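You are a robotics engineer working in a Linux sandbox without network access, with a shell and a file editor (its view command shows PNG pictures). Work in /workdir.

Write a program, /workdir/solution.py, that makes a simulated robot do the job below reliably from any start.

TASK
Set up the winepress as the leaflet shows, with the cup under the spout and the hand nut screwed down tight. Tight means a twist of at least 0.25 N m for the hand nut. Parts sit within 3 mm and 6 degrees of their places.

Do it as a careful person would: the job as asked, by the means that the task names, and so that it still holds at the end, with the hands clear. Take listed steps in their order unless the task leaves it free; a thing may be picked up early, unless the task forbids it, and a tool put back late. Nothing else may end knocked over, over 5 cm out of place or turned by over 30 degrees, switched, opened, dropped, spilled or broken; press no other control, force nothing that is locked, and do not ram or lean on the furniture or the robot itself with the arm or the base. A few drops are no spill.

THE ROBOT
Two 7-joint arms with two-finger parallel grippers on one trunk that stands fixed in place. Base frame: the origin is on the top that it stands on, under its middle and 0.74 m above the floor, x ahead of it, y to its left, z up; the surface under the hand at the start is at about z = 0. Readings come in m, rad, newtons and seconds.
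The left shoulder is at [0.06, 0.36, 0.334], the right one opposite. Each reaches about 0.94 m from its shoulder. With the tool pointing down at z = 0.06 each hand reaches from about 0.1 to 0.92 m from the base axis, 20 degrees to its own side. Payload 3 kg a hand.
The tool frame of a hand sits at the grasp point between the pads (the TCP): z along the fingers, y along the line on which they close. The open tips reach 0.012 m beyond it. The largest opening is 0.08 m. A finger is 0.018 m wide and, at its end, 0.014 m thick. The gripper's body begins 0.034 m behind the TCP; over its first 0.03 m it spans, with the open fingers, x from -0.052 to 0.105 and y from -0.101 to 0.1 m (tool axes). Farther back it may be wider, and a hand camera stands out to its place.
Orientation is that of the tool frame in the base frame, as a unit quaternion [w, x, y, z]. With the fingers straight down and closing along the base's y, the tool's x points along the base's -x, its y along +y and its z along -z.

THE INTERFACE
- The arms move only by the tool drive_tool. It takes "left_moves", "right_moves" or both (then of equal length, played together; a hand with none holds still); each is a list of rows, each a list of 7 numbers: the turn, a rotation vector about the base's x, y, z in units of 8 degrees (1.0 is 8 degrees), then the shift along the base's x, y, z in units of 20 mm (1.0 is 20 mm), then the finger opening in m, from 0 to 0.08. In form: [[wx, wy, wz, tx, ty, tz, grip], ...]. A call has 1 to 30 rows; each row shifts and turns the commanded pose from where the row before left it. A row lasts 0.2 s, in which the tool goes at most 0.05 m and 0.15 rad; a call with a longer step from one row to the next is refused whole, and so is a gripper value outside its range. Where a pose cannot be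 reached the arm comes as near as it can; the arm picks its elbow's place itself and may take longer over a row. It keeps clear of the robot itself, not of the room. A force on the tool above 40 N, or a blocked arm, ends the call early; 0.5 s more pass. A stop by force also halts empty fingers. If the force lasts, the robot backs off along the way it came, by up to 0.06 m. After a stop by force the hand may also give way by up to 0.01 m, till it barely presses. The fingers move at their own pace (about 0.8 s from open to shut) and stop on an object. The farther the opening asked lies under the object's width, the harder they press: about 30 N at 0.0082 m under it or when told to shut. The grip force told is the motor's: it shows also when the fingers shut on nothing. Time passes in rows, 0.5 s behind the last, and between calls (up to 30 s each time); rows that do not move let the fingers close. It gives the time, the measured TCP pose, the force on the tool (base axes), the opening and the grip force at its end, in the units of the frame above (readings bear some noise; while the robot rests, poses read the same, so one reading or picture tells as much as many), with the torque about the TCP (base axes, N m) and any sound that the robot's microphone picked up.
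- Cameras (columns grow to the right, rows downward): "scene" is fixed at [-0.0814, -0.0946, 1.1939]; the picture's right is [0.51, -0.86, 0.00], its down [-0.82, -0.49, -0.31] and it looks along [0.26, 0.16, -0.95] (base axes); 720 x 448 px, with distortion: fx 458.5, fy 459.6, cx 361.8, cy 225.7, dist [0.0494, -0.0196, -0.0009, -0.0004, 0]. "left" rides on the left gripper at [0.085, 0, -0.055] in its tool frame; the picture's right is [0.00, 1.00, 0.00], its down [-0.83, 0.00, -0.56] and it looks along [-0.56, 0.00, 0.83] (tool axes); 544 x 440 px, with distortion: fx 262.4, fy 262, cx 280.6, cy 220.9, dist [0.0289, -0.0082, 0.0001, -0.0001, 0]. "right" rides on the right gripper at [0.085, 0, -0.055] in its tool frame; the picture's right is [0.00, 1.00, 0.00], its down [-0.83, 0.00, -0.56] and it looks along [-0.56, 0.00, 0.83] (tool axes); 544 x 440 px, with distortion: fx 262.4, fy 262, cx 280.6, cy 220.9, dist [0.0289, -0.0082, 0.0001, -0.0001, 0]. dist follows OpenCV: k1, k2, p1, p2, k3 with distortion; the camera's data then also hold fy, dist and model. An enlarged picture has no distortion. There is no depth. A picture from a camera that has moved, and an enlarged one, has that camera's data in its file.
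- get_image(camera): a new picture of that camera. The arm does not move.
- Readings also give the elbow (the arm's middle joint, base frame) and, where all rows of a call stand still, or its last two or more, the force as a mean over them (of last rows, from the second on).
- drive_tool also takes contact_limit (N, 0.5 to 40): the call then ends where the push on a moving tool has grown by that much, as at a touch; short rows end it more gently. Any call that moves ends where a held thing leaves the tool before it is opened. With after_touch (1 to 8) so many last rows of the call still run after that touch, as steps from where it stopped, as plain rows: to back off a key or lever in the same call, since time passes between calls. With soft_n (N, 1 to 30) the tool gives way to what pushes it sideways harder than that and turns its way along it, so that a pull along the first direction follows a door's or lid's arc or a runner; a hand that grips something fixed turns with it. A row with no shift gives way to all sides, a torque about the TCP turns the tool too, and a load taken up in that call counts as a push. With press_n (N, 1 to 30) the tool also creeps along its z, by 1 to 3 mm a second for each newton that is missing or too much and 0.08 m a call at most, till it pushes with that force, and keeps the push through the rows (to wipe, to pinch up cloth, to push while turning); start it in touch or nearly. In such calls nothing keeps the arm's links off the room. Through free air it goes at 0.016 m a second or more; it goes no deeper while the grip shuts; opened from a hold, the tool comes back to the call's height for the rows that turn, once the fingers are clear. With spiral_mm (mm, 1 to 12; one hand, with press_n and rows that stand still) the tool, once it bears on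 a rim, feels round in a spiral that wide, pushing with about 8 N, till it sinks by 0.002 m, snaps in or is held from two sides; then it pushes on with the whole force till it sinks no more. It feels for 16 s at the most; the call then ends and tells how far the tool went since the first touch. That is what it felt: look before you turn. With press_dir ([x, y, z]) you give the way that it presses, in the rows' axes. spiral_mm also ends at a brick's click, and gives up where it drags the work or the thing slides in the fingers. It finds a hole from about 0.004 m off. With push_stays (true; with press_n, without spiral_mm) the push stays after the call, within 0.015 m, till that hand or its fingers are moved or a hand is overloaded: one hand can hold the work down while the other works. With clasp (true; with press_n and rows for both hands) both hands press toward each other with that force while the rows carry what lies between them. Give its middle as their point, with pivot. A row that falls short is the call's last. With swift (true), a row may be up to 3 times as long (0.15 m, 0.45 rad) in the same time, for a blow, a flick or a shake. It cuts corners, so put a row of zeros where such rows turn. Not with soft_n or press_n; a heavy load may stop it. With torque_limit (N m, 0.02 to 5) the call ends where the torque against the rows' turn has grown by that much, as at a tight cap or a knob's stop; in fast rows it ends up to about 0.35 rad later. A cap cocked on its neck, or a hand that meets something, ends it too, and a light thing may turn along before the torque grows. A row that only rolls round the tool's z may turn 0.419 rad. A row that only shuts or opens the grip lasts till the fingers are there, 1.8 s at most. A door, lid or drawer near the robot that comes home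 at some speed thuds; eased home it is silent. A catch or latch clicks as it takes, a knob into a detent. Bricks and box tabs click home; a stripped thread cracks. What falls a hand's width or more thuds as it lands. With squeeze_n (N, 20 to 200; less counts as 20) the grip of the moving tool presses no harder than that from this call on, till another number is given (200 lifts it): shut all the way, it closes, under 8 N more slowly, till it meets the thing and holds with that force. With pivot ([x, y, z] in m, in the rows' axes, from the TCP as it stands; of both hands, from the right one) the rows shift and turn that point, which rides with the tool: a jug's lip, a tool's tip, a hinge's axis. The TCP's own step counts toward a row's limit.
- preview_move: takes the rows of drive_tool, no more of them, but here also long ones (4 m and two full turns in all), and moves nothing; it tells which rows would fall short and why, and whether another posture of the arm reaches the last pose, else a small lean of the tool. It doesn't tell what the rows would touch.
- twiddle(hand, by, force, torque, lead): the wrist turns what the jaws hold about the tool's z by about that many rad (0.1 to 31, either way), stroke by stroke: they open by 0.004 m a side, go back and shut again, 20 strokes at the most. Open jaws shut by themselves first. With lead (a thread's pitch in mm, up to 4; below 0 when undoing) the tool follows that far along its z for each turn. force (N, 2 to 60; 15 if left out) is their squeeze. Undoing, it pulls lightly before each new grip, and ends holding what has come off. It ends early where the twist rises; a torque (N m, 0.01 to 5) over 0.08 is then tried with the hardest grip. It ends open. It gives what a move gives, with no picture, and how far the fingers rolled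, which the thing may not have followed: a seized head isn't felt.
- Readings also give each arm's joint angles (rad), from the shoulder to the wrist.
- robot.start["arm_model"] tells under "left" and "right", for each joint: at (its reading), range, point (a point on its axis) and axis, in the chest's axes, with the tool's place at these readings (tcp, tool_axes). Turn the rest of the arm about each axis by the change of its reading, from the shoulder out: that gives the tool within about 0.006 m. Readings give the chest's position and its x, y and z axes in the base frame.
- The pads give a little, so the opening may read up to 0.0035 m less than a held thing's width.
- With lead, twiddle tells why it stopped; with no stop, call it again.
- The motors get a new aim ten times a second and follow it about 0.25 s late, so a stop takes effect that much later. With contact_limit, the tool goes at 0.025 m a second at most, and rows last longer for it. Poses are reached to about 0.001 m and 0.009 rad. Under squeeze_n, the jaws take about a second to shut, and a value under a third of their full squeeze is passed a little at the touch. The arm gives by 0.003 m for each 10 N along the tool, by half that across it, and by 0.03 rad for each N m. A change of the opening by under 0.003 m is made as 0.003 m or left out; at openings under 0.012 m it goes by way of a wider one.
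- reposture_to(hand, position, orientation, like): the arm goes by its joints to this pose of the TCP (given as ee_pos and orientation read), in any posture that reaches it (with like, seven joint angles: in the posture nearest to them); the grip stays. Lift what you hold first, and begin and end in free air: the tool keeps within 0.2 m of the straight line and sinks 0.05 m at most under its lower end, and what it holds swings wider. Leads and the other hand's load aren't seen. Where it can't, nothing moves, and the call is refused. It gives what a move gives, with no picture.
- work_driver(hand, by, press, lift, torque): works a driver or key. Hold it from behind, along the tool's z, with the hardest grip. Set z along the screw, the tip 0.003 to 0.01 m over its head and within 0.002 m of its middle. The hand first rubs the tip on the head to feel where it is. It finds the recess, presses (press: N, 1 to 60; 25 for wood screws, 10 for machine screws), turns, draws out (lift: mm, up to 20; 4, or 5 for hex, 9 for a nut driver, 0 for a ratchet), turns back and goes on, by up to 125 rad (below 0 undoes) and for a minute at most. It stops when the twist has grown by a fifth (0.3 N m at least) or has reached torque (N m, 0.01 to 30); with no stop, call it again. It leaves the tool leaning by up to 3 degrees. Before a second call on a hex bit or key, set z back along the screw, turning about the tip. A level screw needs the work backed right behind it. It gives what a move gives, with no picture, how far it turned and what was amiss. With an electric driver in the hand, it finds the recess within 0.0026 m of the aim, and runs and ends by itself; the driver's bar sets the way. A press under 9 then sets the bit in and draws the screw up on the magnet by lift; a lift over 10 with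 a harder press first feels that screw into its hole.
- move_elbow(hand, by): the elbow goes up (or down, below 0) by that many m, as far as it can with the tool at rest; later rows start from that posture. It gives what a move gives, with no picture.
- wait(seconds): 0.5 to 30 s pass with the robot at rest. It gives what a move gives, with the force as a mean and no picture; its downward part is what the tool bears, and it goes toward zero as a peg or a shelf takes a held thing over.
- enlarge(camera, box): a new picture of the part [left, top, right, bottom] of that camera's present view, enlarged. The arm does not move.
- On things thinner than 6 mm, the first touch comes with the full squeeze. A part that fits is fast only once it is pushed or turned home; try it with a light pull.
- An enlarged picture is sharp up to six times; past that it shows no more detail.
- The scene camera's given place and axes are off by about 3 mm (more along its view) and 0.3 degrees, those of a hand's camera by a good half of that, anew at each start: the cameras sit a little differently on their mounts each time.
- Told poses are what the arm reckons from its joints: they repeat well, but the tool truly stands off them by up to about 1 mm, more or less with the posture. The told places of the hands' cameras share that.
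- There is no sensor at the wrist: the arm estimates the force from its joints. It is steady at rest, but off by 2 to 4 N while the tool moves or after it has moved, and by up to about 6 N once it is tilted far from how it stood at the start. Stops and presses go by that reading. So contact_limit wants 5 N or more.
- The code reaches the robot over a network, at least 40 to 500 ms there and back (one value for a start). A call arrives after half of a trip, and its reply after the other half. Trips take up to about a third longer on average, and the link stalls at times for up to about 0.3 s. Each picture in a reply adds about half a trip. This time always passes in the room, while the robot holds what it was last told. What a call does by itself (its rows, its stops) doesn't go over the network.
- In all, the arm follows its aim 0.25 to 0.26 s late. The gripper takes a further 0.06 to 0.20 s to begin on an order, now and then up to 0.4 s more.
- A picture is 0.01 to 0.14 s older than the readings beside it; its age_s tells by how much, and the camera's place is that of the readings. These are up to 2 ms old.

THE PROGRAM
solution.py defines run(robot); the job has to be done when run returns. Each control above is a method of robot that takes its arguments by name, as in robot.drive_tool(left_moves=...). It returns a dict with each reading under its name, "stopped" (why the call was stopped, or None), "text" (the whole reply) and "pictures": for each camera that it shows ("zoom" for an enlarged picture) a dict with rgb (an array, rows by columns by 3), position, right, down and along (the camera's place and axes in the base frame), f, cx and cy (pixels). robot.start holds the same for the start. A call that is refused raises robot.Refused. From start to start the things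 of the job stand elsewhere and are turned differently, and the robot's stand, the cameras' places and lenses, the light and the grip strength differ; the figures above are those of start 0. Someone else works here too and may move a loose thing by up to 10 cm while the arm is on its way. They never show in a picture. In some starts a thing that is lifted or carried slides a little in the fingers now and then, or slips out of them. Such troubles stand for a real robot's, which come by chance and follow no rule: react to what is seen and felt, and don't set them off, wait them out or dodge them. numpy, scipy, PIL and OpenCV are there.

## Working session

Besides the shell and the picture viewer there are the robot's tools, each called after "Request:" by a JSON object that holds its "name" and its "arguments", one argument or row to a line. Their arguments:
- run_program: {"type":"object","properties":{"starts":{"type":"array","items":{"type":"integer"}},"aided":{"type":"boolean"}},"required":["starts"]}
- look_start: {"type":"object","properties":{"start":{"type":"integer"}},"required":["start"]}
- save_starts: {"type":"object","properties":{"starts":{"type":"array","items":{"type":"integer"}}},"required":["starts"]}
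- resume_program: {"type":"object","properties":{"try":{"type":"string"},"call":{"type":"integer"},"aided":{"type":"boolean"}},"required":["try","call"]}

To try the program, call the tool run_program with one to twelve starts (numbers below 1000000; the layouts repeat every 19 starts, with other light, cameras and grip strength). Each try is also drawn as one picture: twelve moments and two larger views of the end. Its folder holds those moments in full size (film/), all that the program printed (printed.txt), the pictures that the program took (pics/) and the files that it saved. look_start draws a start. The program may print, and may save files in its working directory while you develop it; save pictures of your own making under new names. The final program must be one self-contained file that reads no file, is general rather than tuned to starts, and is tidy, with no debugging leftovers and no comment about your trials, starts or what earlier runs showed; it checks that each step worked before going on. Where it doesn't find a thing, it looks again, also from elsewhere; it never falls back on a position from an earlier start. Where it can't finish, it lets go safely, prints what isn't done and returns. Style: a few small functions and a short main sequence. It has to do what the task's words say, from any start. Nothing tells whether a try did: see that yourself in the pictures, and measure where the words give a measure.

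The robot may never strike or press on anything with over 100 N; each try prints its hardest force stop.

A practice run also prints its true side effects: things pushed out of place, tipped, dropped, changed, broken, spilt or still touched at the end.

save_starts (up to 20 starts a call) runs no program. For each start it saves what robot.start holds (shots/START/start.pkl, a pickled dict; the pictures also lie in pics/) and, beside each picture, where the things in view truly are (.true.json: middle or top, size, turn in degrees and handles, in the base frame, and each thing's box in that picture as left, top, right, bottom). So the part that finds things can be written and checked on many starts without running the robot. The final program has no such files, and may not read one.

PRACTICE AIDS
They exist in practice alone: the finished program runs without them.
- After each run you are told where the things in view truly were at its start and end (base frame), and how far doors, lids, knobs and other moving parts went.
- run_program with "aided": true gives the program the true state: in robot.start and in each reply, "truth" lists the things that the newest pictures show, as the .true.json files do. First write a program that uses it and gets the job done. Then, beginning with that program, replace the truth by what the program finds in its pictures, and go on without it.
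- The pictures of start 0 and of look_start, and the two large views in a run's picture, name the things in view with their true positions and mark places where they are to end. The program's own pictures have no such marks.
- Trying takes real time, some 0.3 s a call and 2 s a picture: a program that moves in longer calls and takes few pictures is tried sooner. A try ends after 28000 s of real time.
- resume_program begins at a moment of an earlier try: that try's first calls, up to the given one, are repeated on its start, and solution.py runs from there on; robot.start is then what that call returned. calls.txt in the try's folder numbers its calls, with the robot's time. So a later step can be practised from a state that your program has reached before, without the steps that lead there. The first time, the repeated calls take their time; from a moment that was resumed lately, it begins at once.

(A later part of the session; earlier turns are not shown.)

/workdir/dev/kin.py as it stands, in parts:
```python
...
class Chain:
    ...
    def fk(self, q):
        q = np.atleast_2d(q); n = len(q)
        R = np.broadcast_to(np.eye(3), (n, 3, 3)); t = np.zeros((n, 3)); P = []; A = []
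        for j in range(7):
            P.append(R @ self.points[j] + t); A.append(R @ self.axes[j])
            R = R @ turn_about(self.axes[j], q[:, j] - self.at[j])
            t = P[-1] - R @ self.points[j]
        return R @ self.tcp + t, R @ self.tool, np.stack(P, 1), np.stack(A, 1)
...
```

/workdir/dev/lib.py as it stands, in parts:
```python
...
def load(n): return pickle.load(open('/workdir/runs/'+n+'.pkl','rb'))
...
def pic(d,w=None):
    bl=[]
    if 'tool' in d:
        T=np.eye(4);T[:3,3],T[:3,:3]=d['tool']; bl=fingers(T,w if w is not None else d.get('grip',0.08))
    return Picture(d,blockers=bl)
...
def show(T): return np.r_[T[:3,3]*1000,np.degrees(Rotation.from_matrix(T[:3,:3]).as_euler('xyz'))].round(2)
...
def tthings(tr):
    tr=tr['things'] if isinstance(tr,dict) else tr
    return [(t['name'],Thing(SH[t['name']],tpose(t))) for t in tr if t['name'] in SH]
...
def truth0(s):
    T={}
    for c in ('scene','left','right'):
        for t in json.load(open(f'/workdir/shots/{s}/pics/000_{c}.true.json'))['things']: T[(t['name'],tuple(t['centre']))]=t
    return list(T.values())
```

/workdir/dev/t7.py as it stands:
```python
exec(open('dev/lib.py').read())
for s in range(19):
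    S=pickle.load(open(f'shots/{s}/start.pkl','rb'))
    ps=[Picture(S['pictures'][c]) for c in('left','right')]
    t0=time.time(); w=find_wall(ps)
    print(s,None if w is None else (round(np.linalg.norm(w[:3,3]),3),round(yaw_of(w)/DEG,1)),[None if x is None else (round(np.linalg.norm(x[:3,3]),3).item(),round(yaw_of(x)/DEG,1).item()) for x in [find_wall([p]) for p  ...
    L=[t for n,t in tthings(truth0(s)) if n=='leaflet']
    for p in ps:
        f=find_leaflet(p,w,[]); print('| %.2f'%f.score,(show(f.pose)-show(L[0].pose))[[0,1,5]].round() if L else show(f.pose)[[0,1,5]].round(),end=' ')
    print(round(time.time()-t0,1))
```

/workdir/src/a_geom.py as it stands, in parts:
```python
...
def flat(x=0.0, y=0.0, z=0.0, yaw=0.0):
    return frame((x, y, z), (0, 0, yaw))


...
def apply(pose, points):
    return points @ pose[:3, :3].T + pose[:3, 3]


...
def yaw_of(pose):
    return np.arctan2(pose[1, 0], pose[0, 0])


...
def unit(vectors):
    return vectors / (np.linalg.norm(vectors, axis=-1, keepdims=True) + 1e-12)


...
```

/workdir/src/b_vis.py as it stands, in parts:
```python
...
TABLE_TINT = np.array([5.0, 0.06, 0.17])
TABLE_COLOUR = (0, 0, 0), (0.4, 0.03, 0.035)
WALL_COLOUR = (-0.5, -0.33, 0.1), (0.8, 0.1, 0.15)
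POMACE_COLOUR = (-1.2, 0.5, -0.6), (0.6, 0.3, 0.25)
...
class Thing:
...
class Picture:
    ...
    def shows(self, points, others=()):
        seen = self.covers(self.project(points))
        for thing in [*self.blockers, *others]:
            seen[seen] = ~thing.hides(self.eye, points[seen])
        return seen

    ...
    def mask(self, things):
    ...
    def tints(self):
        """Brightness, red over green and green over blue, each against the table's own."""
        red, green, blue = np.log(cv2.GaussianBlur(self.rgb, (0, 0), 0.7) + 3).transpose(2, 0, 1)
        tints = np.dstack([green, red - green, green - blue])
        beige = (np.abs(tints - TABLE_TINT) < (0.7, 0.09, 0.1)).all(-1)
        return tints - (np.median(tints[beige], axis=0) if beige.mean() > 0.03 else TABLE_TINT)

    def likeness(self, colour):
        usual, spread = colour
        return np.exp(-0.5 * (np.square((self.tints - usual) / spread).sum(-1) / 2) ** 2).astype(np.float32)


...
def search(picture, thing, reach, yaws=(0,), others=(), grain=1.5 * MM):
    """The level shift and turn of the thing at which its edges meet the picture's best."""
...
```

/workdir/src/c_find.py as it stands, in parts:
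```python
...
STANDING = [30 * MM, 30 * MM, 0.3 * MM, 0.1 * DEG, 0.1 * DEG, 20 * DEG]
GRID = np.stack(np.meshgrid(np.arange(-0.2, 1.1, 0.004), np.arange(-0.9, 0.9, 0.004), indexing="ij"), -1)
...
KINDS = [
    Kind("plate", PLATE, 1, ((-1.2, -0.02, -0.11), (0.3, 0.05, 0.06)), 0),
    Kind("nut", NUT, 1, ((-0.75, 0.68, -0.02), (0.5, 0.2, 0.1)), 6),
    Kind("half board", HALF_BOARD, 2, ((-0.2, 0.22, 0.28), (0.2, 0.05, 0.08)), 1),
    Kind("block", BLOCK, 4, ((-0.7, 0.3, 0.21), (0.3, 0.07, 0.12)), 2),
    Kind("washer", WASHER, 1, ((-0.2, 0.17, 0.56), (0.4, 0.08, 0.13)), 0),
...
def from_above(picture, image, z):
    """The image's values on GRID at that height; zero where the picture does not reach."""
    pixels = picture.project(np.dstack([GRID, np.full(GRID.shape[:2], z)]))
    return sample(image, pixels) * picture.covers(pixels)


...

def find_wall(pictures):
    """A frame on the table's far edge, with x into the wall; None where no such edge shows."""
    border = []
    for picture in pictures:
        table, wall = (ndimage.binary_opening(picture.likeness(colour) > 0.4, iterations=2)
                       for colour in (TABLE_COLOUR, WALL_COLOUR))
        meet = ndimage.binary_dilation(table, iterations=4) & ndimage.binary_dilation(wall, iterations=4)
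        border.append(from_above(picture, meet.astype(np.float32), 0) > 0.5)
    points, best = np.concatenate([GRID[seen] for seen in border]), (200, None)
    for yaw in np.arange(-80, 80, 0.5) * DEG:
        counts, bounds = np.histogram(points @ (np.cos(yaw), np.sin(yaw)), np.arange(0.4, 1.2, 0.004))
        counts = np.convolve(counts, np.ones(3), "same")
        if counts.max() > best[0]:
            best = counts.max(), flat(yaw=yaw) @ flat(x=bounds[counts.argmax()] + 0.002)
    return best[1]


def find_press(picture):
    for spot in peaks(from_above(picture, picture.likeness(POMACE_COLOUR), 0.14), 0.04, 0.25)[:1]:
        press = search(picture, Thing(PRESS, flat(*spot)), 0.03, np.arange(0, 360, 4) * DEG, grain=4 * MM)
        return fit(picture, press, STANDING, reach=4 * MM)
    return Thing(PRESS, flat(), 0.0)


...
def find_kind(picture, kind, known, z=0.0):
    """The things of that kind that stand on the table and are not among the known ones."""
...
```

View /workdir/my/m.png

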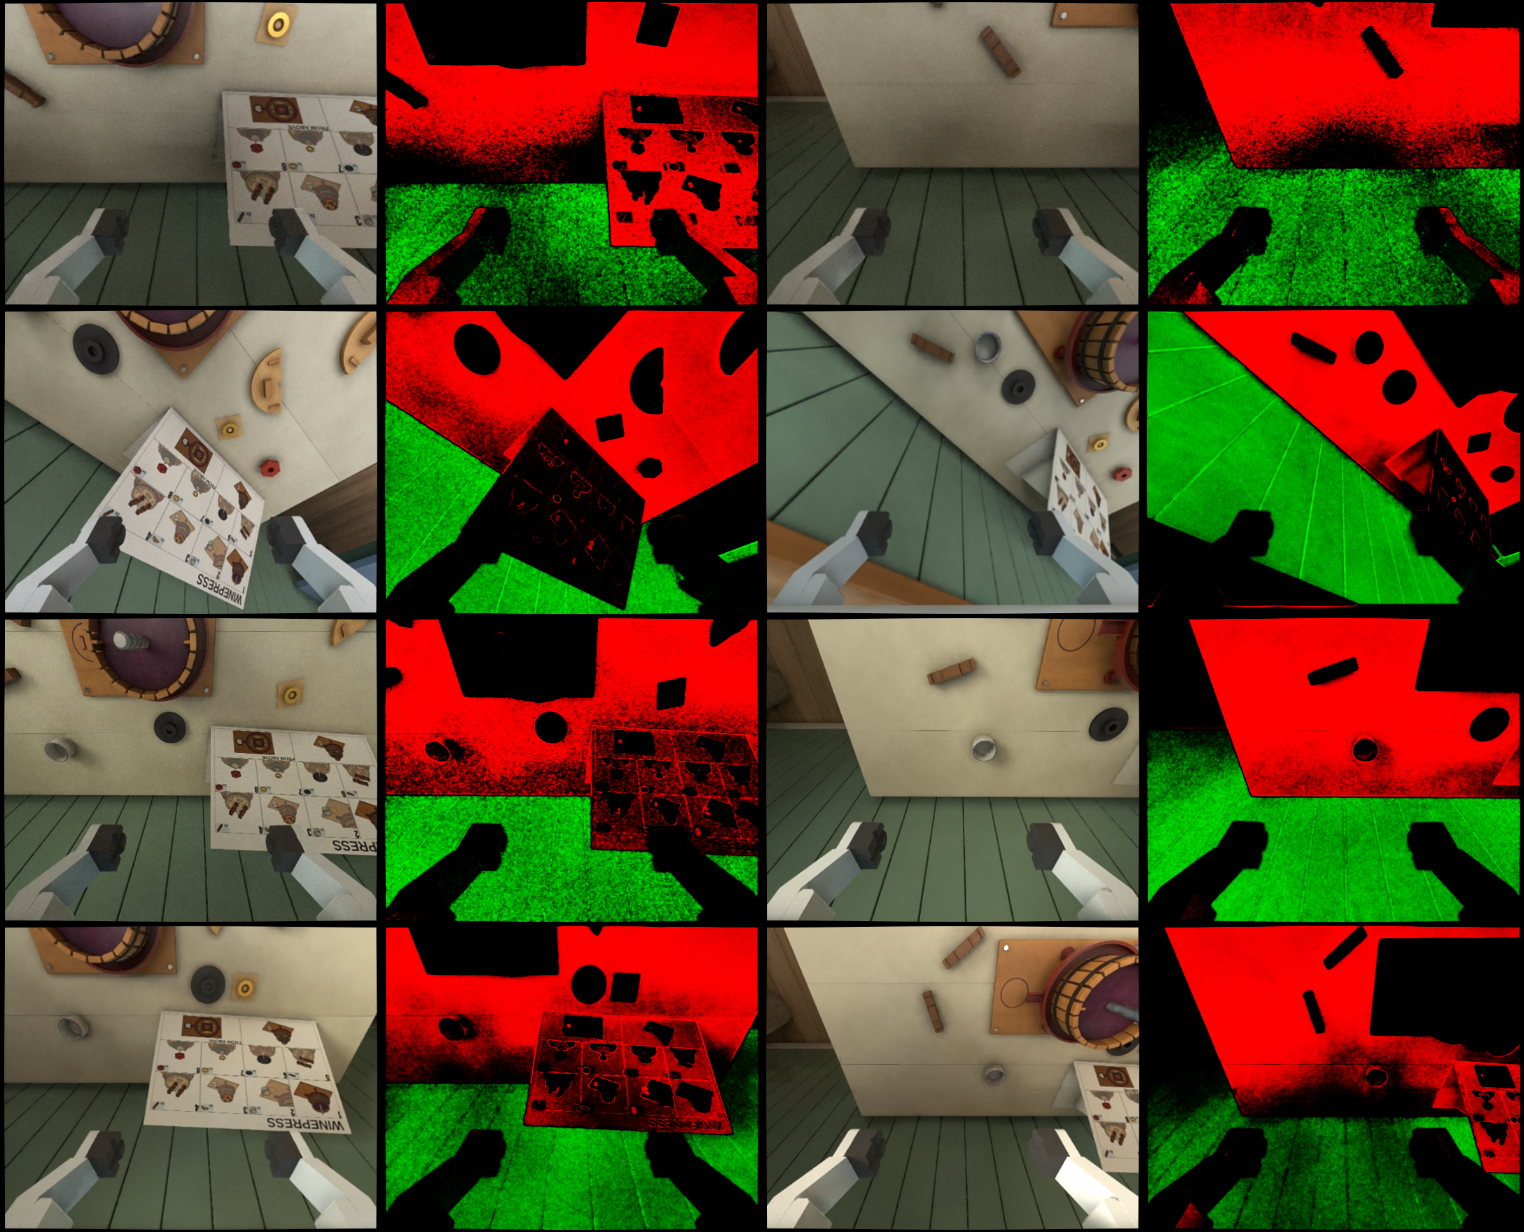

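```bash
cd /workdir; python3 - <<'E'
s=open('src/c_find.py').read()
a=s.index('def find_wall('); b=s.index('def find_press(')
s=s[:a]+'''def find_wall(pictures):
    """A frame on the table's far edge, where the green wall begins, with x into the wall."""
    green = sum(from_above(picture, picture.likeness(WALL_COLOUR), 0) for picture in pictures)
    points, best = GRID[ndimage.binary_opening(green > 0.5, iterations=2)], (100, None)
    for yaw in np.arange(-80, 80, 0.5) * DEG:
        counts, bounds = np.histogram(points @ (np.cos(yaw), np.sin(yaw)), np.arange(0.3, 1.2, 0.004))
        before = np.r_[0, counts.cumsum()]
        merit = before[5:] - 2 * before[:-5]
        if merit.max() > best[0]:
            best = merit.max(), flat(yaw=yaw) @ flat(x=bounds[merit.argmax()])
    return best[1]


'''+s[b:]
open('src/c_find.py','w').write(s)
s=open('src/b_vis.py').read()
s=s.replace("WALL_COLOUR = (-0.5, -0.33, 0.1), (0.8, 0.1, 0.15)","WALL_COLOUR = (-0.6, -0.23, 0.07), (0.8, 0.07, 0.15)")
s=s.replace("TABLE_COLOUR = (0, 0, 0), (0.4, 0.03, 0.035)","TABLE_COLOUR = (-0.1, -0.01, 0.01), (0.6, 0.05, 0.05)")
open('src/b_vis.py','w').write(s)
E
sed -i 's/print(s,None if w.*/print(s,[None if x is None else (round(np.linalg.norm(x[:3,3]),3).item(),round(yaw_of(x)\/DEG,1).item()) for x in [w]+[find_wall([p]) for p in ps]],end=" ")/' dev/t7.py; python3 dev/t7.py
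cat > dev/t9.py <<'E'
exec(open('dev/lib.py').read())
NM={'half board':'half board','notched block':'block','pressure plate':'plate','thick washer':'washer','hand nut':'nut','enamel cup':'cup','peg rest':'peg rest'}
rows=[];ims=[]
for s in range(10):
    E=load(f'010_start{s}/e8'); T=tthings(truth0(s))
    ks=[k for k in ('wide1_left','wide1_right','wide2_left','wide2_right') if k in E and (s!=5 or k[4]=='1')]
    for k in ks: T+=[(n,t) for n,t in tthings(E[k]['truth']) if not any(n==m and gap(t.pose,u.pose)<0.01 for m,u in T)]
    ps=[pic(E[k]) for k in ks]; t0=time.time()
    pr=[find_press(p) for p in ps]; print(s,[(round(x.score,2).item() if x.score else 0,show(x.pose)[[0,1,5]].round(1).tolist()) for x in pr],round(time.time()-t0,1))
    press=max(pr,key=lambda t:t.score); leaf=[t for n,t in T if n=='leaflet']
    for k,p in zip(ks,ps):
        known=[press]+leaf; t0=time.time(); allf=[]
        for kind in KINDS:
            for f in find_kind(p,kind,known if kind.name!='peg rest' else [x for x in known if x.shape is not WASHER],0.008 if kind.name=='washer' else 0):
                c=[t for n,t in T if NM.get(n)==kind.name]
                t=min(c,key=lambda t:np.linalg.norm(t.middle-f.middle)); d=np.linalg.norm(t.middle-f.middle)
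                dy=((yaw_of(f.pose)-yaw_of(t.pose))*kind.turns+np.pi)%(2*np.pi)-np.pi
                ok=d<0.008 and abs(dy)<8*DEG*max(kind.turns,1)
                rows.append((kind.name,ok,f.score,f.colour,f.seen,d*1000,s,k))
                if f.score>0.5 and f.colour>0.25: known.append(f)
        for n,t in T:
            if n in NM and p.shows(apply(t.pose,t.shape.corners),[press]+leaf).all() and not any(f.shape is t.shape and np.linalg.norm(f.middle-t.middle)<0.008 for f in known): print('  missed',s,k,n,t.middle)
pickle.dump(rows,open('my/rows.pkl','wb'))
for kind in KINDS:
    for ok in (True,False):
        r=np.array([x[2:6] for x in rows if x[0]==kind.name and x[1]==ok])
        if len(r): print(kind.name,ok,len(r),np.percentile(r,[0,10,50,90,100],axis=0).T.round(2).tolist())
print([x for x in rows if not x[1] and x[2]>0.5 and x[3]>0.25])
E
time python3 dev/t9.py
```

```text
0 [(0.3, 38.5), (0.3, 54.0), (0.3, 38.5)] | 0.00 [-694. -404.   86.] | 0.22 [   82. -1016.    55.] 0.7
1 [(0.3, 37.0), (0.828, 0.0), (0.3, 37.0)] | 0.00 [-696. -315.   88.] | 0.42 [  34. -996.   39.] 0.8
2 [(0.3, 38.5), (0.3, 48.5), (0.3, 38.5)] | 0.00 [-668. -317.   88.] | 0.33 [  96. -967.   40.] 0.7
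3 [(0.3, 46.0), (0.832, -0.5), (0.3, 46.0)] | 0.00 [-670. -245.   85.] | 0.26 [ 228. -840.   51.] 0.9
4 [(0.3, 37.5), (0.832, 0.0), (0.3, 37.5)] | 0.00 [0. 0. 0.] | 0.35 [ 606. -480.  -45.] 0.8
5 [(0.3, 36.0), (0.3, 43.5), (0.628, -45.0)] | 0.00 [-749.  -83.  137.] | 0.33 [ -83. -702.   88.] 1.0
6 [(0.3, 38.5), (0.3, 47.5), (0.3, 38.5)] | 0.00 [-707. -319.   91.] | 0.21 [  43. -950.   60.] 0.7
7 [(0.3, 38.0), (0.828, 0.0), (0.3, 38.0)] | 0.00 [-672. -493.   86.] | 0.07 [ -63. -973.   44.] 0.4
8 [(0.3, 38.5), (0.3, 50.5), (0.3, 38.5)] | 0.00 [-672. -444.   88.] | 0.20 [-104. -822.   45.] 0.7
9 [(0.3, 38.0), (0.836, 0.0), (0.3, 38.0)] | 0.00 [-699. -388.   89.] | 0.30 [   46. -1045.    39.] 1.0
10 [(0.828, 0.0), (0.828, 0.5), (0.3, 38.5)] | 0.70 [-2.  1. -0.] | 0.21 [  71. -921.   -1.] 1.8
11 [(0.3, 41.0), (0.82, 0.5), (0.3, 42.0)] | 0.03 [ 467. -273.  -44.] | 0.56 [ 771. -751.  -38.] 1.1
12 [(0.828, -0.5), (0.3, 57.5), (0.3, 40.0)] | 0.90 [ 2. -1.  0.] | 0.23 [ -59. -327.    4.] 1.9
13 [(0.3, 38.0), (0.78, 0.0), (0.3, 38.0)] | 0.00 [0. 0. 0.] | 0.40 [ 768. -690.  -50.] 1.0
14 [(0.3, 38.0), (0.832, 0.5), (0.3, 38.0)] | 0.00 [-681. -346.   91.] | 0.36 [  23. -951.   49.] 0.9
15 [(0.3, 42.0), (0.3, 42.0), (0.3, 42.0)] | 0.20 [  65. -622.   63.] | 0.24 [-378. -176.   53.] 1.3
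16 [(0.3, 43.0), (0.828, 0.0), (0.3, 45.5)] | 0.00 [0. 0. 0.] | 0.48 [ 821. -648.  -38.] 1.0
17 [(0.3, 38.5), (0.828, 0.0), (0.3, 38.5)] | 0.00 [-693. -425.   86.] | 0.26 [  120. -1095.    41.] 0.9
18 [(0.3, 39.5), (0.828, 0.0), (0.3, 40.5)] | 0.14 [251. -35. -42.] | 0.37 [ 777. -749.  -40.] 1.5
0 [(0.68, [396.2, 51.2, -0.1]), (0.6, [394.0, 51.3, -3.4]), (0.58, [396.3, 48.4, -17.9]), (0.63, [394.4, 49.9, -18.2])] 8.8
  missed 0 wide1_right notched block [ 0.174 -0.176  0.013]
  missed 0 wide1_right notched block [ 0.313 -0.257  0.013]
1 [(0.66, [393.7, 46.6, 0.3]), (0.69, [396.1, 48.2, -0.1]), (0.58, [392.6, 48.2, -36.0]), (0.65, [395.5, 49.3, -18.4])] 9.6
  missed 1 wide1_right notched block [ 0.629 -0.194  0.013]
2 [(0.65, [396.8, 49.8, 18.0]), (0.63, [394.2, 46.6, -18.6]), (0.58, [396.7, 46.4, -35.9]), (0.54, [395.0, 45.8, -35.7])] 10.7
  missed 2 wide1_right notched block [ 0.191 -0.348  0.013]
  missed 2 wide1_right notched block [ 0.4   -0.218  0.013]
  missed 2 wide1_right notched block [ 0.173 -0.167  0.013]
  missed 2 wide2_right thick washer [0.464  0.417  0.0115]
3 [(0.67, [395.2, -50.3, 0.2]), (0.7, [392.7, -54.6, -0.1]), (0.6, [395.4, -49.4, 17.9]), (0.64, [397.1, -51.7, 0.3])] 10.2
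  missed 3 wide1_right notched block [ 0.244 -0.389  0.013]
  missed 3 wide1_right notched block [ 0.375 -0.332  0.013]
4 [(0.68, [396.6, 151.2, -18.6]), (0, [0.0, 0.0, 0.0]), (0.64, [397.0, 149.9, -36.3]), (0.63, [397.0, 149.9, -0.4])] 7.9Traceback (most recent call last):
  File "/workdir/dev/t9.py", line 16, in <module>
    t=min(c,key=lambda t:np.linalg.norm(t.middle-f.middle)); d=np.linalg.norm(t.middle-f.middle)
ValueError: min() iterable argument is empty

real	2m6.563s
user	2m52.140s
sys	0m1.925s
```

```bash
cd /workdir; python3 - <<'E'
s=open('src/c_find.py').read()
s=s.replace("np.arange(0.3, 1.2, 0.004))","np.arange(-1.2, 1.2, 0.004))")
s=s.replace('''        press = search(picture, Thing(PRESS, flat(*spot)), 0.03, np.arange(0, 360, 4) * DEG, grain=4 * MM)
        return fit(picture, press, STANDING, reach=4 * MM)
''','''        basket = search(picture, Thing(PRESS, flat(*spot)), 0.04, np.arange(0, 18, 3) * DEG, grain=3 * MM)
        basket = fit(picture, basket, STANDING, reach=3 * MM)
        return max((fit(picture, Thing(PRESS, basket.pose @ flat(yaw=stave * 18 * DEG)), STANDING)
                    for stave in range(20)), key=lambda thing: thing.score)
''')
open('src/c_find.py','w').write(s)
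s=open('dev/t9.py').read()
s=s.replace("t=min(c,key","if not c: continue\n                t=min(c,key")
s=s.replace("print('  missed',s,k,n,t.middle)","print('  missed',s,k,n,t.middle,[np.round(x[2:6],2) for x in rows if x[6:]==(s,k) and x[0]==NM[n] and x[5]<30 and (x[2]<=.5 or x[3]<=.25 or not x[1])],np.median(p.tints[p.mask([t])>0],0).round(2))")
open('dev/t9.py','w').write(s)
E
export OMP_NUM_THREADS=1 OPENBLAS_NUM_THREADS=1; python3 dev/t7.py > my/t7.txt & python3 dev/t9.py; wait; cat my/t7.txt
```

```text
0 [(0.78, [396.2, 51.2, -90.1]), (0.83, [393.9, 51.0, -90.1]), (0.73, [396.4, 48.4, -89.9]), (0.77, [394.4, 49.8, -90.0])] 8.8
  missed 0 wide1_right notched block [ 0.313 -0.257  0.013] [] [-0.53  0.24  0.12]
1 [(0.74, [393.6, 46.8, -89.8]), (0.81, [396.0, 47.9, -90.1]), (0.72, [392.7, 48.1, -89.9]), (0.78, [395.6, 49.2, -90.0])] 9.2
2 [(0.74, [396.9, 50.0, -90.0]), (0.76, [394.3, 46.4, -90.4]), (0.71, [397.1, 46.2, -89.6]), (0.69, [395.3, 45.8, -89.8])] 9.5
  missed 2 wide1_right notched block [ 0.4   -0.218  0.013] [] [-0.71  0.27  0.19]
  missed 2 wide1_right notched block [ 0.173 -0.167  0.013] [] [-0.7   0.22  0.12]
  missed 2 wide2_right thick washer [0.464  0.417  0.0115] [array([ 0.64,  0.4 ,  1.  , 14.21])] [-0.31  0.17  0.31]
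3 [(0.77, [395.0, -50.9, -90.0]), (0.82, [392.7, -54.8, -90.2]), (0.67, [395.5, -49.7, -89.1]), (0.78, [397.2, -51.8, -89.7])] 9.5
4 [(0.79, [396.6, 151.5, -90.4]), (0, [0.0, 0.0, 0.0]), (0.79, [397.0, 149.7, -90.2]), (0.79, [396.9, 149.7, -90.3])] 7.4
5 [(0.76, [312.3, 37.2, -135.2]), (0, [0.0, 0.0, 0.0])] 2.5
  missed 5 wide1_right peg rest [0.584  0.155  0.0065] [array([0.92, 0.38, 1.  , 8.26])] [-0.08  0.16  0.22]
6 [(0.8, [394.5, 52.0, -90.2]), (0.81, [391.3, 50.7, -90.1]), (0.77, [395.1, 48.9, -90.2]), (0.72, [391.0, 48.2, -89.9])] 9.3
  missed 6 wide1_left enamel cup [ 0.619 -0.161  0.02 ] [array([ 0.43,  0.33,  1.  , 11.49])] [-0.74 -0.01 -0.04]
  missed 6 wide2_right thick washer [0.548  0.335  0.0115] [array([ 0.72,  0.49,  1.  , 11.18])] [-0.44  0.17  0.55]
7 [(0.77, [391.6, 148.7, -90.0]), (0, [0.0, 0.0, 0.0]), (0.76, [388.7, 150.5, -90.2]), (0.79, [391.5, 148.1, -89.9])] 8.2
  missed 7 wide1_left pressure plate [0.618  0.191  0.0105] [array([0.9 , 0.22, 1.  , 4.09])] [-1.68 -0.   -0.08]
  missed 7 wide1_left enamel cup [ 0.541 -0.166  0.02 ] [array([ 0.46,  0.24,  0.94, 18.02])] [-0.68  0.02 -0.02]
  missed 7 wide1_left peg rest [0.492  0.406  0.0065] [array([ 0.48,  0.22,  1.  , 15.61])] [-0.41  0.17  0.29]
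  missed 7 wide2_left half board [0.3969 0.388  0.015 ] [array([0.9 , 0.67, 1.  , 8.05])] [-0.19  0.22  0.32]
  missed 7 wide2_left pressure plate [0.618  0.191  0.0105] [array([0.92, 0.52, 1.  , 8.24])] [-1.44  0.01 -0.07]
  missed 7 wide2_left thick washer [0.492  0.406  0.0115] [array([ 0.7 ,  0.42,  1.  , 13.11])] [-0.35  0.19  0.57]
  missed 7 wide2_left peg rest [0.492  0.406  0.0065] [array([ 0.52,  0.35,  1.  , 18.55]), array([ 0.68,  0.51,  0.38, 10.78])] [-0.26  0.18  0.29]
8 [(0.73, [393.5, 52.3, -89.8]), (0.79, [395.7, 49.6, -90.1]), (0.79, [392.9, 48.6, -89.6]), (0.71, [397.2, 48.2, -89.0])] 9.1
  missed 8 wide2_left notched block [ 0.592 -0.032  0.013] [array([ 0.54,  0.4 ,  0.88, 10.29])] [-0.98  0.3   0.25]
9 [(0.82, [399.0, 51.7, -90.2]), (0.85, [394.9, 49.8, -90.2]), (0.78, [400.1, 47.2, -90.2]), (0.75, [394.7, 48.2, -90.1])] 9.1
plate True 33 [[0.0, 0.52, 0.91, 0.98, 0.99], [0.0, 0.27, 0.7, 0.78, 0.81], [0.05, 0.41, 1.0, 1.0, 1.0], [0.17, 1.28, 3.31, 6.85, 7.87]]
plate False 78 [[0.2, 0.31, 0.39, 0.57, 0.92], [0.07, 0.1, 0.18, 0.38, 0.52], [0.42, 0.68, 1.0, 1.0, 1.0], [8.24, 337.67, 547.66, 660.09, 1030.79]]
nut True 25 [[0.73, 0.75, 0.86, 0.94, 0.94], [0.53, 0.55, 0.65, 0.69, 0.73], [0.87, 1.0, 1.0, 1.0, 1.0], [0.98, 1.53, 2.98, 5.83, 6.2]]
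nut False 2 [[0.54, 0.54, 0.54, 0.55, 0.55], [0.09, 0.1, 0.17, 0.23, 0.24], [0.44, 0.47, 0.58, 0.68, 0.71], [7.05, 8.55, 14.51, 20.48, 21.97]]
half board True 47 [[0.74, 0.77, 0.85, 0.88, 0.89], [0.0, 0.57, 0.67, 0.71, 0.73], [0.21, 1.0, 1.0, 1.0, 1.0], [0.55, 1.19, 3.12, 5.79, 6.98]]
half board False 24 [[0.25, 0.27, 0.33, 0.48, 0.9], [0.16, 0.16, 0.2, 0.35, 0.67], [0.46, 0.49, 0.9, 1.0, 1.0], [8.05, 17.72, 161.01, 271.24, 902.91]]
block True 120 [[0.59, 0.72, 0.79, 0.87, 0.91], [0.27, 0.39, 0.52, 0.62, 0.72], [0.5, 0.82, 1.0, 1.0, 1.0], [0.28, 1.07, 2.78, 6.14, 7.9]]
block False 35 [[0.12, 0.19, 0.33, 0.53, 0.57], [0.09, 0.28, 0.43, 0.53, 0.57], [0.52, 0.65, 1.0, 1.0, 1.0], [10.29, 103.59, 335.95, 598.16, 808.49]]
washer True 26 [[0.69, 0.79, 0.9, 0.99, 1.0], [0.41, 0.55, 0.69, 0.79, 0.84], [0.89, 0.97, 1.0, 1.0, 1.0], [0.2, 1.17, 3.35, 6.03, 7.09]]
washer False 6 [[0.34, 0.35, 0.64, 0.71, 0.72], [0.07, 0.09, 0.27, 0.45, 0.49], [0.55, 0.64, 0.89, 1.0, 1.0], [11.18, 12.14, 75.26, 243.13, 298.74]]
cup True 26 [[0.67, 0.74, 0.83, 0.91, 0.94], [0.22, 0.42, 0.62, 0.71, 0.72], [0.64, 0.99, 1.0, 1.0, 1.0], [0.14, 1.53, 3.72, 5.58, 7.55]]
cup False 177 [[0.11, 0.25, 0.37, 0.52, 0.6], [0.1, 0.25, 0.51, 0.71, 0.87], [0.2, 0.7, 1.0, 1.0, 1.0], [11.49, 245.83, 596.96, 769.86, 919.25]]
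peg rest True 19 [[0.79, 0.89, 0.94, 0.98, 0.98], [0.19, 0.28, 0.38, 0.43, 0.44], [0.24, 0.25, 1.0, 1.0, 1.0], [0.96, 1.47, 3.35, 5.96, 7.2]]
peg rest False 19 [[0.21, 0.27, 0.48, 0.88, 0.92], [0.15, 0.23, 0.35, 0.51, 0.6], [0.04, 0.31, 0.96, 1.0, 1.0], [8.26, 10.47, 552.59, 906.2, 1032.76]]
[('peg rest', np.False_, np.float64(0.8793103448275862), np.float32(0.5199856), np.float64(0.03773584905660377), np.float64(614.7820653840157), 0, 'wide1_left'), ('cup', np.False_, np.float64(0.5185185185185185), np.float32(0.35201198), np.float64(0.6598639455782312), np.float64(548.5865799375499), 1, 'wide2_left'), ('cup', np.False_, np.float64(0.5410628019323671), np.float32(0.27684343), np.float64(0.6530612244897959), np.float64(583.9309564081922), 1, 'wide2_right'), ('cup', np.False_, np.float64(0.5487804878048781), np.float32(0.35675946), np.float64(1.0), np.float64(631.0482767140915), 2, 'wide1_left'), ('half board', np.False_, np.float64(0.5576208178438662), np.float32(0.34114444), np.float64(0.4649122807017544), np.float64(16.00677585430789), 2, 'wide2_left'), ('washer', np.False_, np.float64(0.6386138613861386), np.float32(0.40093353), np.float64(1.0), np.float64(14.211087662306863), 2, 'wide2_right'), ('cup', np.False_, np.float64(0.5426008968609866), np.float32(0.30315596), np.float64(0.6802721088435374), np.float64(615.2134034133003), 2, 'wide2_right'), ('cup', np.False_, np.float64(0.524390243902439), np.float32(0.31437597), np.float64(1.0), np.float64(341.986349105846), 3, 'wide1_left'), ('peg rest', np.False_, np.float64(0.8397212543554007), np.float32(0.37146577), np.float64(0.9716981132075472), np.float64(9.231230400423316), 3, 'wide1_right'), ('block', np.False_, np.float64(0.5412541254125413), np.float32(0.4930001), np.float64(0.6538461538461539), np.float64(341.0801696814369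), 3, 'wide2_left'), ('cup', np.False_, np.float64(0.5131578947368421), np.float32(0.29656035), np.float64(0.7210884353741497), np.float64(337.49043100179097), 3, 'wide2_left'), ('cup', np.False_, np.float64(0.5416666666666666), np.float32(0.27212065), np.float64(0.7414965986394558), np.float64(283.2535530010698), 3, 'wide2_right'), ('cup', np.False_, np.float64(0.5214007782101168), np.float32(0.7483393), np.float64(0.8299319727891157), np.float64(745.5817836112706), 4, 'wide1_left'), ('cup', np.False_, np.float64(0.5107692307692308), np.float32(0.26954496), np.float64(1.0), np.float64(663.545584748169), 4, 'wide1_left'), ('cup', np.False_, np.float64(0.5306748466257669), np.float32(0.41495004), np.float64(1.0), np.float64(623.1853161084143), 4, 'wide1_right'), ('block', np.False_, np.float64(0.5703125), np.float32(0.26034167), np.float64(0.5192307692307693), np.float64(43.89614924049308), 4, 'wide2_left'), ('cup', np.False_, np.float64(0.5806451612903226), np.float32(0.6800406), np.float64(0.5714285714285714), np.float64(389.9233259345204), 5, 'wide1_right'), ('peg rest', np.False_, np.float64(0.9179331306990881), np.float32(0.38485023), np.float64(1.0), np.float64(8.2572003512006), 5, 'wide1_right'), ('cup', np.False_, np.float64(0.5876923076923077), np.float32(0.29673517), np.float64(1.0), np.float64(640.9520728257121), 6, 'wide1_left'), ('washer', np.False_, np.float64(0.715), np.float32(0.48607963), np.float64(1.0), np.float64(11.18256209575455), 6, 'wide2_right'), ('plate', np.False_, np.float64(0.9216867469879518), np.float32(0.51793224), np.float64(1.0), np.float64(8.23850353984853), 7, 'wide2_left'), ('half board', np.False_, np.float64(0.8975903614457831), np.float32(0.67414224), np.float64(1.0), np.float64(8.04965507436402), 7, 'wide2_left'), ('block', np.False_,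 np.float64(0.5731225296442688), np.float32(0.41280797), np.float64(0.5769230769230769), np.float64(10.454151786728461), 7, 'wide2_left'), ('washer', np.False_, np.float64(0.7), np.float32(0.42202055), np.float64(1.0), np.float64(13.107103522308929), 7, 'wide2_left'), ('cup', np.False_, np.float64(0.5454545454545454), np.float32(0.25031543), np.float64(1.0), np.float64(525.6154610119606), 7, 'wide2_left'), ('peg rest', np.False_, np.float64(0.5152439024390244), np.float32(0.34784102), np.float64(1.0), np.float64(18.54816451278418), 7, 'wide2_left'), ('peg rest', np.False_, np.float64(0.6829268292682927), np.float32(0.5126935), np.float64(0.37735849056603776), np.float64(10.781152298747308), 7, 'wide2_left'), ('cup', np.False_, np.float64(0.6), np.float32(0.27156824), np.float64(1.0), np.float64(521.7377409023367), 7, 'wide2_right'), ('cup', np.False_, np.float64(0.5169230769230769), np.float32(0.27961382), np.float64(1.0), np.float64(680.443664647884), 8, 'wide1_left'), ('peg rest', np.False_, np.float64(0.9035087719298246), np.float32(0.3809003), np.float64(0.03773584905660377), np.float64(558.6578157378717), 8, 'wide1_left'), ('plate', np.False_, np.float64(0.5652173913043478), np.float32(0.28679338), np.float64(0.5969387755102041), np.float64(346.8702152323338), 8, 'wide2_left'), ('block', np.False_, np.float64(0.5376884422110553), np.float32(0.3971012), np.float64(0.875), np.float64(10.288926356085645), 8, 'wide2_left'), ('peg rest', np.False_, np.float64(0.5450236966824644), np.float32(0.35028693), np.float64(0.8490566037735849), np.float64(219.6779225070574), 8, 'wide2_right'), ('cup', np.False_, np.float64(0.5152439024390244), np.float32(0.2830719), np.float64(1.0), np.float64(207.83401734549565), 9, 'wide1_left'), ('cup', np.False_, np.float64(0.5261538461538462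), np.float32(0.41683415), np.float64(1.0), np.float64(184.28018281874617), 9, 'wide1_right'), ('cup', np.False_, np.float64(0.5276595744680851), np.float32(0.27820957), np.float64(0.7346938775510204), np.float64(186.94844827090694), 9, 'wide2_right'), ('cup', np.False_, np.float64(0.5032258064516129), np.float32(0.37981945), np.float64(0.46938775510204084), np.float64(584.9427914293917), 9, 'wide2_right')]
0 [(0.22, 59.0), (0.18, 59.5), (0.22, 59.0)] | 0.00 [-694. -404.   86.] | 0.00 [-694. -404.   86.] 0.2
1 [(0.628, -0.5), (0.824, 0.0), (0.24, -62.0)] | 0.00 [-696. -315.   88.] | 0.29 [-148. -692.   -2.] 0.9
2 [(0.34, -61.0), (0.34, -61.0), (0.176, -60.5)] | 0.00 [-668. -317.   88.] | 0.00 [-668. -317.   88.] 0.2
3 [(0.764, -14.5), (0.832, -0.5), (0.348, -52.5)] | 0.25 [ -63. -395.   -5.] | 0.41 [-1. -6. -0.] 2.1
4 [(0.296, 59.0), (0.828, 0.0), (0.296, 59.0)] | 0.00 [0. 0. 0.] | 0.00 [0. 0. 0.] 0.3
5 [(0.628, -44.5), (0.072, 60.0), (0.628, -45.0)] | 1.08 [-2. -1. -0.] | 0.67 [-5. -4. -0.] 2.5
6 [(0.26, 59.5), (0.044, 59.0), (0.26, 59.5)] | 0.00 [-707. -319.   91.] | 0.00 [-707. -319.   91.] 0.2
7 [(0.82, 0.0), (0.824, 0.0), (0.82, 0.0)] | 0.63 [-3. -2.  0.] | 0.26 [  15. -412.   -4.] 2.1
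8 [(0.288, 59.5), (0.104, 59.5), (0.288, 59.5)] | 0.00 [-672. -444.   88.] | 0.00 [-672. -444.   88.] 0.2
9 [(0.36, 59.0), (0.832, 0.0), (0.104, -61.5)] | 0.00 [-699. -388.   89.] | 0.00 [-699. -388.   89.] 0.3
10 [(0.824, 0.0), (0.828, 0.5), (0.216, -61.5)] | 0.70 [-2.  1. -0.] | 0.21 [  71. -921.   -1.] 2.1
11 [(0.208, -60.5), (0.82, 0.5), (0.208, -60.5)] | 0.21 [1050.  512. -151.] | 0.00 [0. 0. 0.] 0.5
12 [(0.828, -0.5), (0.268, 58.5), (0.828, -0.5)] | 0.90 [ 2. -1.  0.] | 0.23 [ -59. -327.    4.] 2.1
13 [(0.752, -12.0), (0.776, 0.0), (0.164, -61.5)] | 0.38 [607. 234. -96.] | 0.34 [ 534. -296.  -90.] 2.2
14 [(0.128, -61.0), (0.832, 0.5), (0.128, -61.0)] | 0.32 [ 98. 141. -60.] | 0.00 [-681. -346.   91.] 1.0
15 [(0.14, -60.5), (0.14, -60.5), (0.376, -59.0)] | 0.00 [-695. -122.   94.] | 0.00 [-695. -122.   94.] 0.2
16 [(0.54, 2.5), (0.824, 0.0), (0.104, -60.5)] | 0.00 [0. 0. 0.] | 0.24 [ 379. -566.  -90.] 1.2
17 [(0.32, 59.5), (0.824, 0.0), (0.32, 59.5)] | 0.00 [-693. -425.   86.] | 0.00 [-693. -425.   86.] 0.2
18 [(0.22, -60.5), (0.824, 0.0), (0.22, -60.5)] | 0.49 [ 888.  468. -151.] | 0.00 [0. 0. 0.] 1.1
```

```bash
cd /workdir; python3 - <<'E'
s=open('src/c_find.py').read()
a=s.index('def find_wall('); b=s.index('def find_press(')
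s=s[:a]+'''def find_wall(pictures):
    """A frame on the table's far edge, where the green wall begins, with x into the wall."""
    table, wall = (
        np.concatenate([GRID[ndimage.binary_opening(from_above(picture, picture.likeness(colour), 0) > least)]
                        for picture in pictures]) for colour, least in ((TABLE_COLOUR, 0.05), (WALL_COLOUR, 0.5)))
    bounds, best = np.arange(-1.2, 1.3, 0.004), (100, None)
    for yaw in np.arange(-80, 80, 0.5) * DEG:
        beige, green = (np.searchsorted(np.sort(points @ (np.cos(yaw), np.sin(yaw))), bounds) for points in (table, wall))
        merit = np.minimum(beige[10:-10] - beige[:-20], green[20:] - green[10:-10]) - 0.3 * green[10:-10]
        if merit.max() > best[0]:
            best = merit.max(), flat(yaw=yaw) @ flat(x=bounds[10 + merit.argmax()])
    return best[1]


'''+s[b:]
open('src/c_find.py','w').write(s)
E
export OMP_NUM_THREADS=1 OPENBLAS_NUM_THREADS=1; python3 dev/t7.py; python3 - <<'E'
import pickle,numpy as np
np.set_printoptions(precision=3,suppress=True,linewidth=200)
S=pickle.load(open('/workdir/shots/0/start.pkl','rb'))
for s in('left','right'):
    m=S['arm_model'][s]
    print(np.c_[m['at'],m['range'],m['point'],m['axis']],m['tcp'])
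exec(open('/workdir/dev/base.py').read()); exec(open('/workdir/dev/kin.py').read())
c=Chain(S,'left')
for q in ([0,-0.9,0,2.3,0,1.7,0],[0,-0.9,0,2.0,0,2.0,0],[0,-1.0,0,2.2,0,1.94,0],[0,-0.7,0,2.2,0,1.64,0]):
    t,R,P,A=c.fk(np.array(q,float)); print(q,t,R[0][:,2],P[0][[3,5,6]].ravel())
E
```

```text
0 [(0.828, 0.5), (0.8, 16.5), (0.824, 0.0)] | 0.90 [ 2.  1. -0.] | 0.59 [-1.  1. -1.] 2.6
1 [(0.832, -15.5), (0.824, 0.0), (0.82, -16.0)] | 0.30 [160. 149.  -3.] | 0.21 [-148. -708.   -4.] 2.2
2 [(0.828, 0.0), (0.828, 2.5), (0.82, -2.5)] | 0.66 [3. 2. 1.] | 0.19 [ -66. -274.   -2.] 2.4
3 [(0.832, -0.5), (0.884, -11.5), (0.82, 0.0)] | 0.77 [ 2. -1.  0.] | 0.41 [-1. -6. -0.] 2.2
4 [(0.828, 0.0), (0.832, -0.5), (0.78, -15.5)] | 0.88 [687. 470. -94.] | 0.24 [ 696. -480. -100.] 2.5
5 [(0.636, -45.0), (0.68, -33.5), (0.628, -44.5)] | 1.08 [-2. -1. -0.] | 0.57 [-35. -15.  -2.] 2.7
6 [(0.824, 0.0), (0.824, 1.0), (0.82, -1.0)] | 0.92 [2. 1. 0.] | 0.36 [-2. -1. -0.] 2.6
7 [(0.824, -0.5), (0.824, 0.0), (0.812, -1.0)] | 0.63 [-3. -2.  0.] | 0.29 [  19. -698.   -4.] 2.2
8 [(0.828, 0.0), (0.824, 0.0), (0.824, -1.5)] | 0.57 [ 0. -1. -0.] | 0.25 [  22. -813.   -2.] 2.6
9 [(0.828, -0.5), (0.86, -11.0), (0.82, -2.5)] | 0.76 [ 4.  2. -0.] | 0.24 [ -23. -463.   -8.] 2.4
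10 [(0.828, -0.5), (0.832, 1.5), (0.824, -1.0)] | 0.70 [-2.  1. -0.] | 0.21 [  71. -921.   -1.] 2.2
11 [(0.824, 0.0), (0.824, 0.0), (0.82, -0.5)] | 0.58 [684. 269. -90.] | 0.33 [ 690. -204.  -90.] 2.6
12 [(0.832, -0.5), (0.332, 55.0), (0.824, -0.5)] | 0.90 [ 2. -1.  0.] | 0.19 [  29. -788.   -4.] 2.4
13 [(0.78, -0.5), (0.792, -9.5), (0.768, -12.5)] | 0.76 [626. 408. -96.] | 0.23 [ 645. -230.  -90.] 2.6
14 [(0.828, 0.0), (0.832, 0.5), (0.82, -1.5)] | 0.77 [ 1. -3.  0.] | 0.22 [  -3. -906.   -9.] 2.4
15 [(0.832, 1.0), (0.824, 1.0), (0.832, 0.5)] | 0.99 [-1. -3.  0.] | 0.57 [ 1. -1.  0.] 2.8
16 [(0.828, -0.5), (0.824, 0.0), (0.788, -16.0)] | 0.72 [685. 358. -87.] | 0.24 [ 669. -652. -105.] 2.7
17 [(0.828, 0.0), (0.824, 0.0), (0.824, -1.5)] | 0.70 [-0. -2.  1.] | 0.24 [ -12. -918.  -10.] 2.5
18 [(0.832, -0.5), (0.832, -0.5), (0.776, -20.0)] | 0.67 [662. 311. -91.] | 0.24 [ 752. -195.  -84.] 2.9
[[-0.013 -2.862  2.862  0.06   0.36   0.     0.     0.    -1.   ]
 [-0.535 -1.728  1.728  0.06   0.36   0.    -0.013  1.     0.   ]
 [-0.016 -2.862  2.862 -0.101  0.358  0.272  0.51   0.007 -0.86 ]
 [ 2.476  0.105  3.037 -0.03   0.36   0.314 -0.027  1.    -0.008]
 [-0.008 -2.862  2.862  0.357  0.37   0.252 -0.932 -0.022  0.361]
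 [ 1.202 -0.576  3.124  0.357  0.37   0.252 -0.024  1.    -0.   ]
 [-0.024 -3.648  2.077  0.445  0.372  0.145  0.001  0.     1.   ]] [0.4454, 0.372, 0.0451]
[[ 0.444 -2.862  2.862  0.06  -0.36   0.     0.     0.     1.   ]
 [-0.131 -1.728  1.728  0.06  -0.36   0.    -0.429  0.903  0.   ]
 [ 0.093 -2.862  2.862  0.023 -0.378  0.313 -0.118 -0.056  0.991]
 [ 1.954  0.105  3.037  0.093 -0.336  0.324 -0.511  0.86  -0.012]
 [ 0.013 -2.862  2.862  0.43  -0.136  0.308  0.834  0.492 -0.25 ]
 [ 1.318 -0.576  3.124  0.43  -0.136  0.308 -0.508  0.861  0.   ]
 [ 0.533 -3.648  2.077  0.506 -0.091  0.201 -0.     0.    -1.   ]] [0.5062, -0.0907, 0.1009]
[0, -0.9, 0, 2.3, 0, 1.7, 0] [[0.325 0.36  0.539]] [ 0.042  0.    -0.999] [-0.136  0.36   0.595  0.228  0.36   0.742  0.32   0.36   0.639]
[0, -0.9, 0, 2.0, 0, 2.0, 0] [[0.265 0.36  0.64 ]] [ 0.042  0.    -0.999] [-0.136  0.36   0.595  0.168  0.36   0.843  0.261  0.36   0.74 ]
[0, -1.0, 0, 2.2, 0, 1.94, 0] [[0.255 0.36  0.584]] [ 0.002  0.    -1.   ] [-0.161  0.36   0.574  0.167  0.36   0.79   0.255  0.36   0.684]
[0, -0.7, 0, 2.2, 0, 1.64, 0] [[0.385 0.36  0.532]] [ 0.002  0.    -1.   ] [-0.081  0.36   0.629  0.297  0.36   0.738  0.385  0.36   0.632]
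```

```bash
cd /workdir; python3 - <<'E'
s=open('src/c_find.py').read()
a=s.index('def find_wall('); b=s.index('def find_press(')
s=s[:a]+'''def find_wall(pictures):
    """A frame on the table's far edge, where the green wall begins, with x into the wall."""
    green, border, rise = [], [], []
    for picture in pictures:
        wall = cv2.GaussianBlur(from_above(picture, picture.likeness(WALL_COLOUR), 0), (0, 0), 1.5)
        table = ndimage.binary_dilation(from_above(picture, picture.likeness(TABLE_COLOUR), 0) > 0.2, iterations=5)
        slope = np.dstack(np.gradient(wall))
        steep = table & (np.linalg.norm(slope, axis=-1) > 0.03)
        green.append(GRID[wall > 0.6]), border.append(GRID[steep]), rise.append(slope[steep])
    green, border, rise = (np.concatenate(each) for each in (green, border, rise))
    bounds, best = np.arange(0.3, 1.3, 0.004), (15, None)
    for yaw in np.arange(-80, 80, 0.5) * DEG:
        way = np.array([np.cos(yaw), np.sin(yaw)])
        edge = np.histogram(border @ way, bounds, weights=(rise @ way) * (unit(rise) @ way > 0.9))[0]
        merit = np.convolve(edge, (1, 2, 1), "same") - 0.01 * np.searchsorted(np.sort(green @ way), bounds[1:] - 0.02)
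        if merit.max() > best[0]:
            best = merit.max(), flat(yaw=yaw) @ flat(x=bounds[merit.argmax()])
    return best[1]


'''+s[b:]
open('src/c_find.py','w').write(s)
E
export OMP_NUM_THREADS=1 OPENBLAS_NUM_THREADS=1; python3 dev/t7.py | cut -c1-110
```

```text
0 [(0.828, 0.0), (0.828, 0.5), (0.828, 0.0)] | 0.90 [ 2.  1. -0.] | 0.59 [-1.  1. -1.] 2.6
1 [(0.828, 0.0), (0.828, 0.0), (0.828, 0.0)] | 0.52 [-3. -3.  1.] | 0.25 [  38. -425.   12.] 2.2
2 [(0.828, 0.0), (0.832, 0.5), (0.828, 0.0)] | 0.66 [3. 2. 1.] | 0.19 [ -66. -274.   -2.] 2.5
3 [(0.828, 0.0), (1.06, 5.0), (0.82, 0.5)] | 0.77 [ 2. -1.  0.] | 0.41 [-1. -6. -0.] 2.3
4 [(0.828, -0.5), (0.828, -0.5), (0.828, -0.5)] | 0.88 [687. 470. -94.] | 0.23 [ 691. -414.  -90.] 2.4
5 [(0.624, -45.0), (0.624, -45.0), (0.624, -45.0)] | 1.08 [-2. -1. -0.] | 0.60 [-32. -14.  -2.] 2.6
6 [(0.824, 0.0), (0.828, 0.0), (0.824, 0.0)] | 0.92 [2. 1. 0.] | 0.36 [-2. -1. -0.] 2.5
7 [(0.82, 0.5), (0.824, 0.0), (0.82, 0.5)] | 0.63 [-3. -2.  0.] | 0.29 [  18. -889.   -4.] 2.2
8 [(0.824, 0.5), (0.824, 0.0), (0.828, 0.5)] | 0.57 [ 0. -1. -0.] | 0.25 [  22. -813.   -2.] 2.3
9 [(0.832, 0.0), (0.832, 0.0), (0.828, 0.0)] | 0.76 [ 4.  2. -0.] | 0.26 [ -23. -467.   -8.] 2.5
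10 [(0.828, 0.0), (0.824, 0.5), (0.828, 0.0)] | 0.70 [-2.  1. -0.] | 0.21 [  71. -921.   -1.] 2.2
11 [(0.82, 0.5), (0.82, 0.5), (0.824, 0.5)] | 0.58 [684. 269. -90.] | 0.33 [ 690. -204.  -90.] 2.5
12 [(0.828, 0.0), (0.832, 0.0), (0.828, 0.0)] | 0.90 [ 2. -1.  0.] | 0.22 [ -59. -315.    4.] 2.3
13 [(0.78, 0.0), (0.78, 0.0), (0.78, 0.0)] | 0.76 [626. 408. -96.] | 0.21 [ 633. -108.  -87.] 2.5
14 [(0.828, 0.5), (0.828, 0.5), (0.828, 0.0)] | 0.77 [ 1. -3.  0.] | 0.19 [ -18. -844.   -2.] 2.4
15 [(0.832, 0.0), (0.828, 0.0), (0.832, 0.0)] | 0.99 [-1. -3.  0.] | 0.57 [ 1. -1.  0.] 2.7
16 [(0.828, 0.0), (0.828, 0.0), (0.828, 0.0)] | 0.72 [685. 358. -87.] | 0.26 [ 760. -521.  -85.] 2.7
17 [(0.832, 0.0), (0.828, 0.0), (0.832, 0.0)] | 0.70 [-0. -2.  1.] | 0.23 [ -13. -980.  -17.] 2.3
18 [(0.828, 0.0), (0.828, 0.0), (0.828, 0.0)] | 0.67 [662. 311. -91.] | 0.22 [ 726. -627.  -84.] 2.6
```

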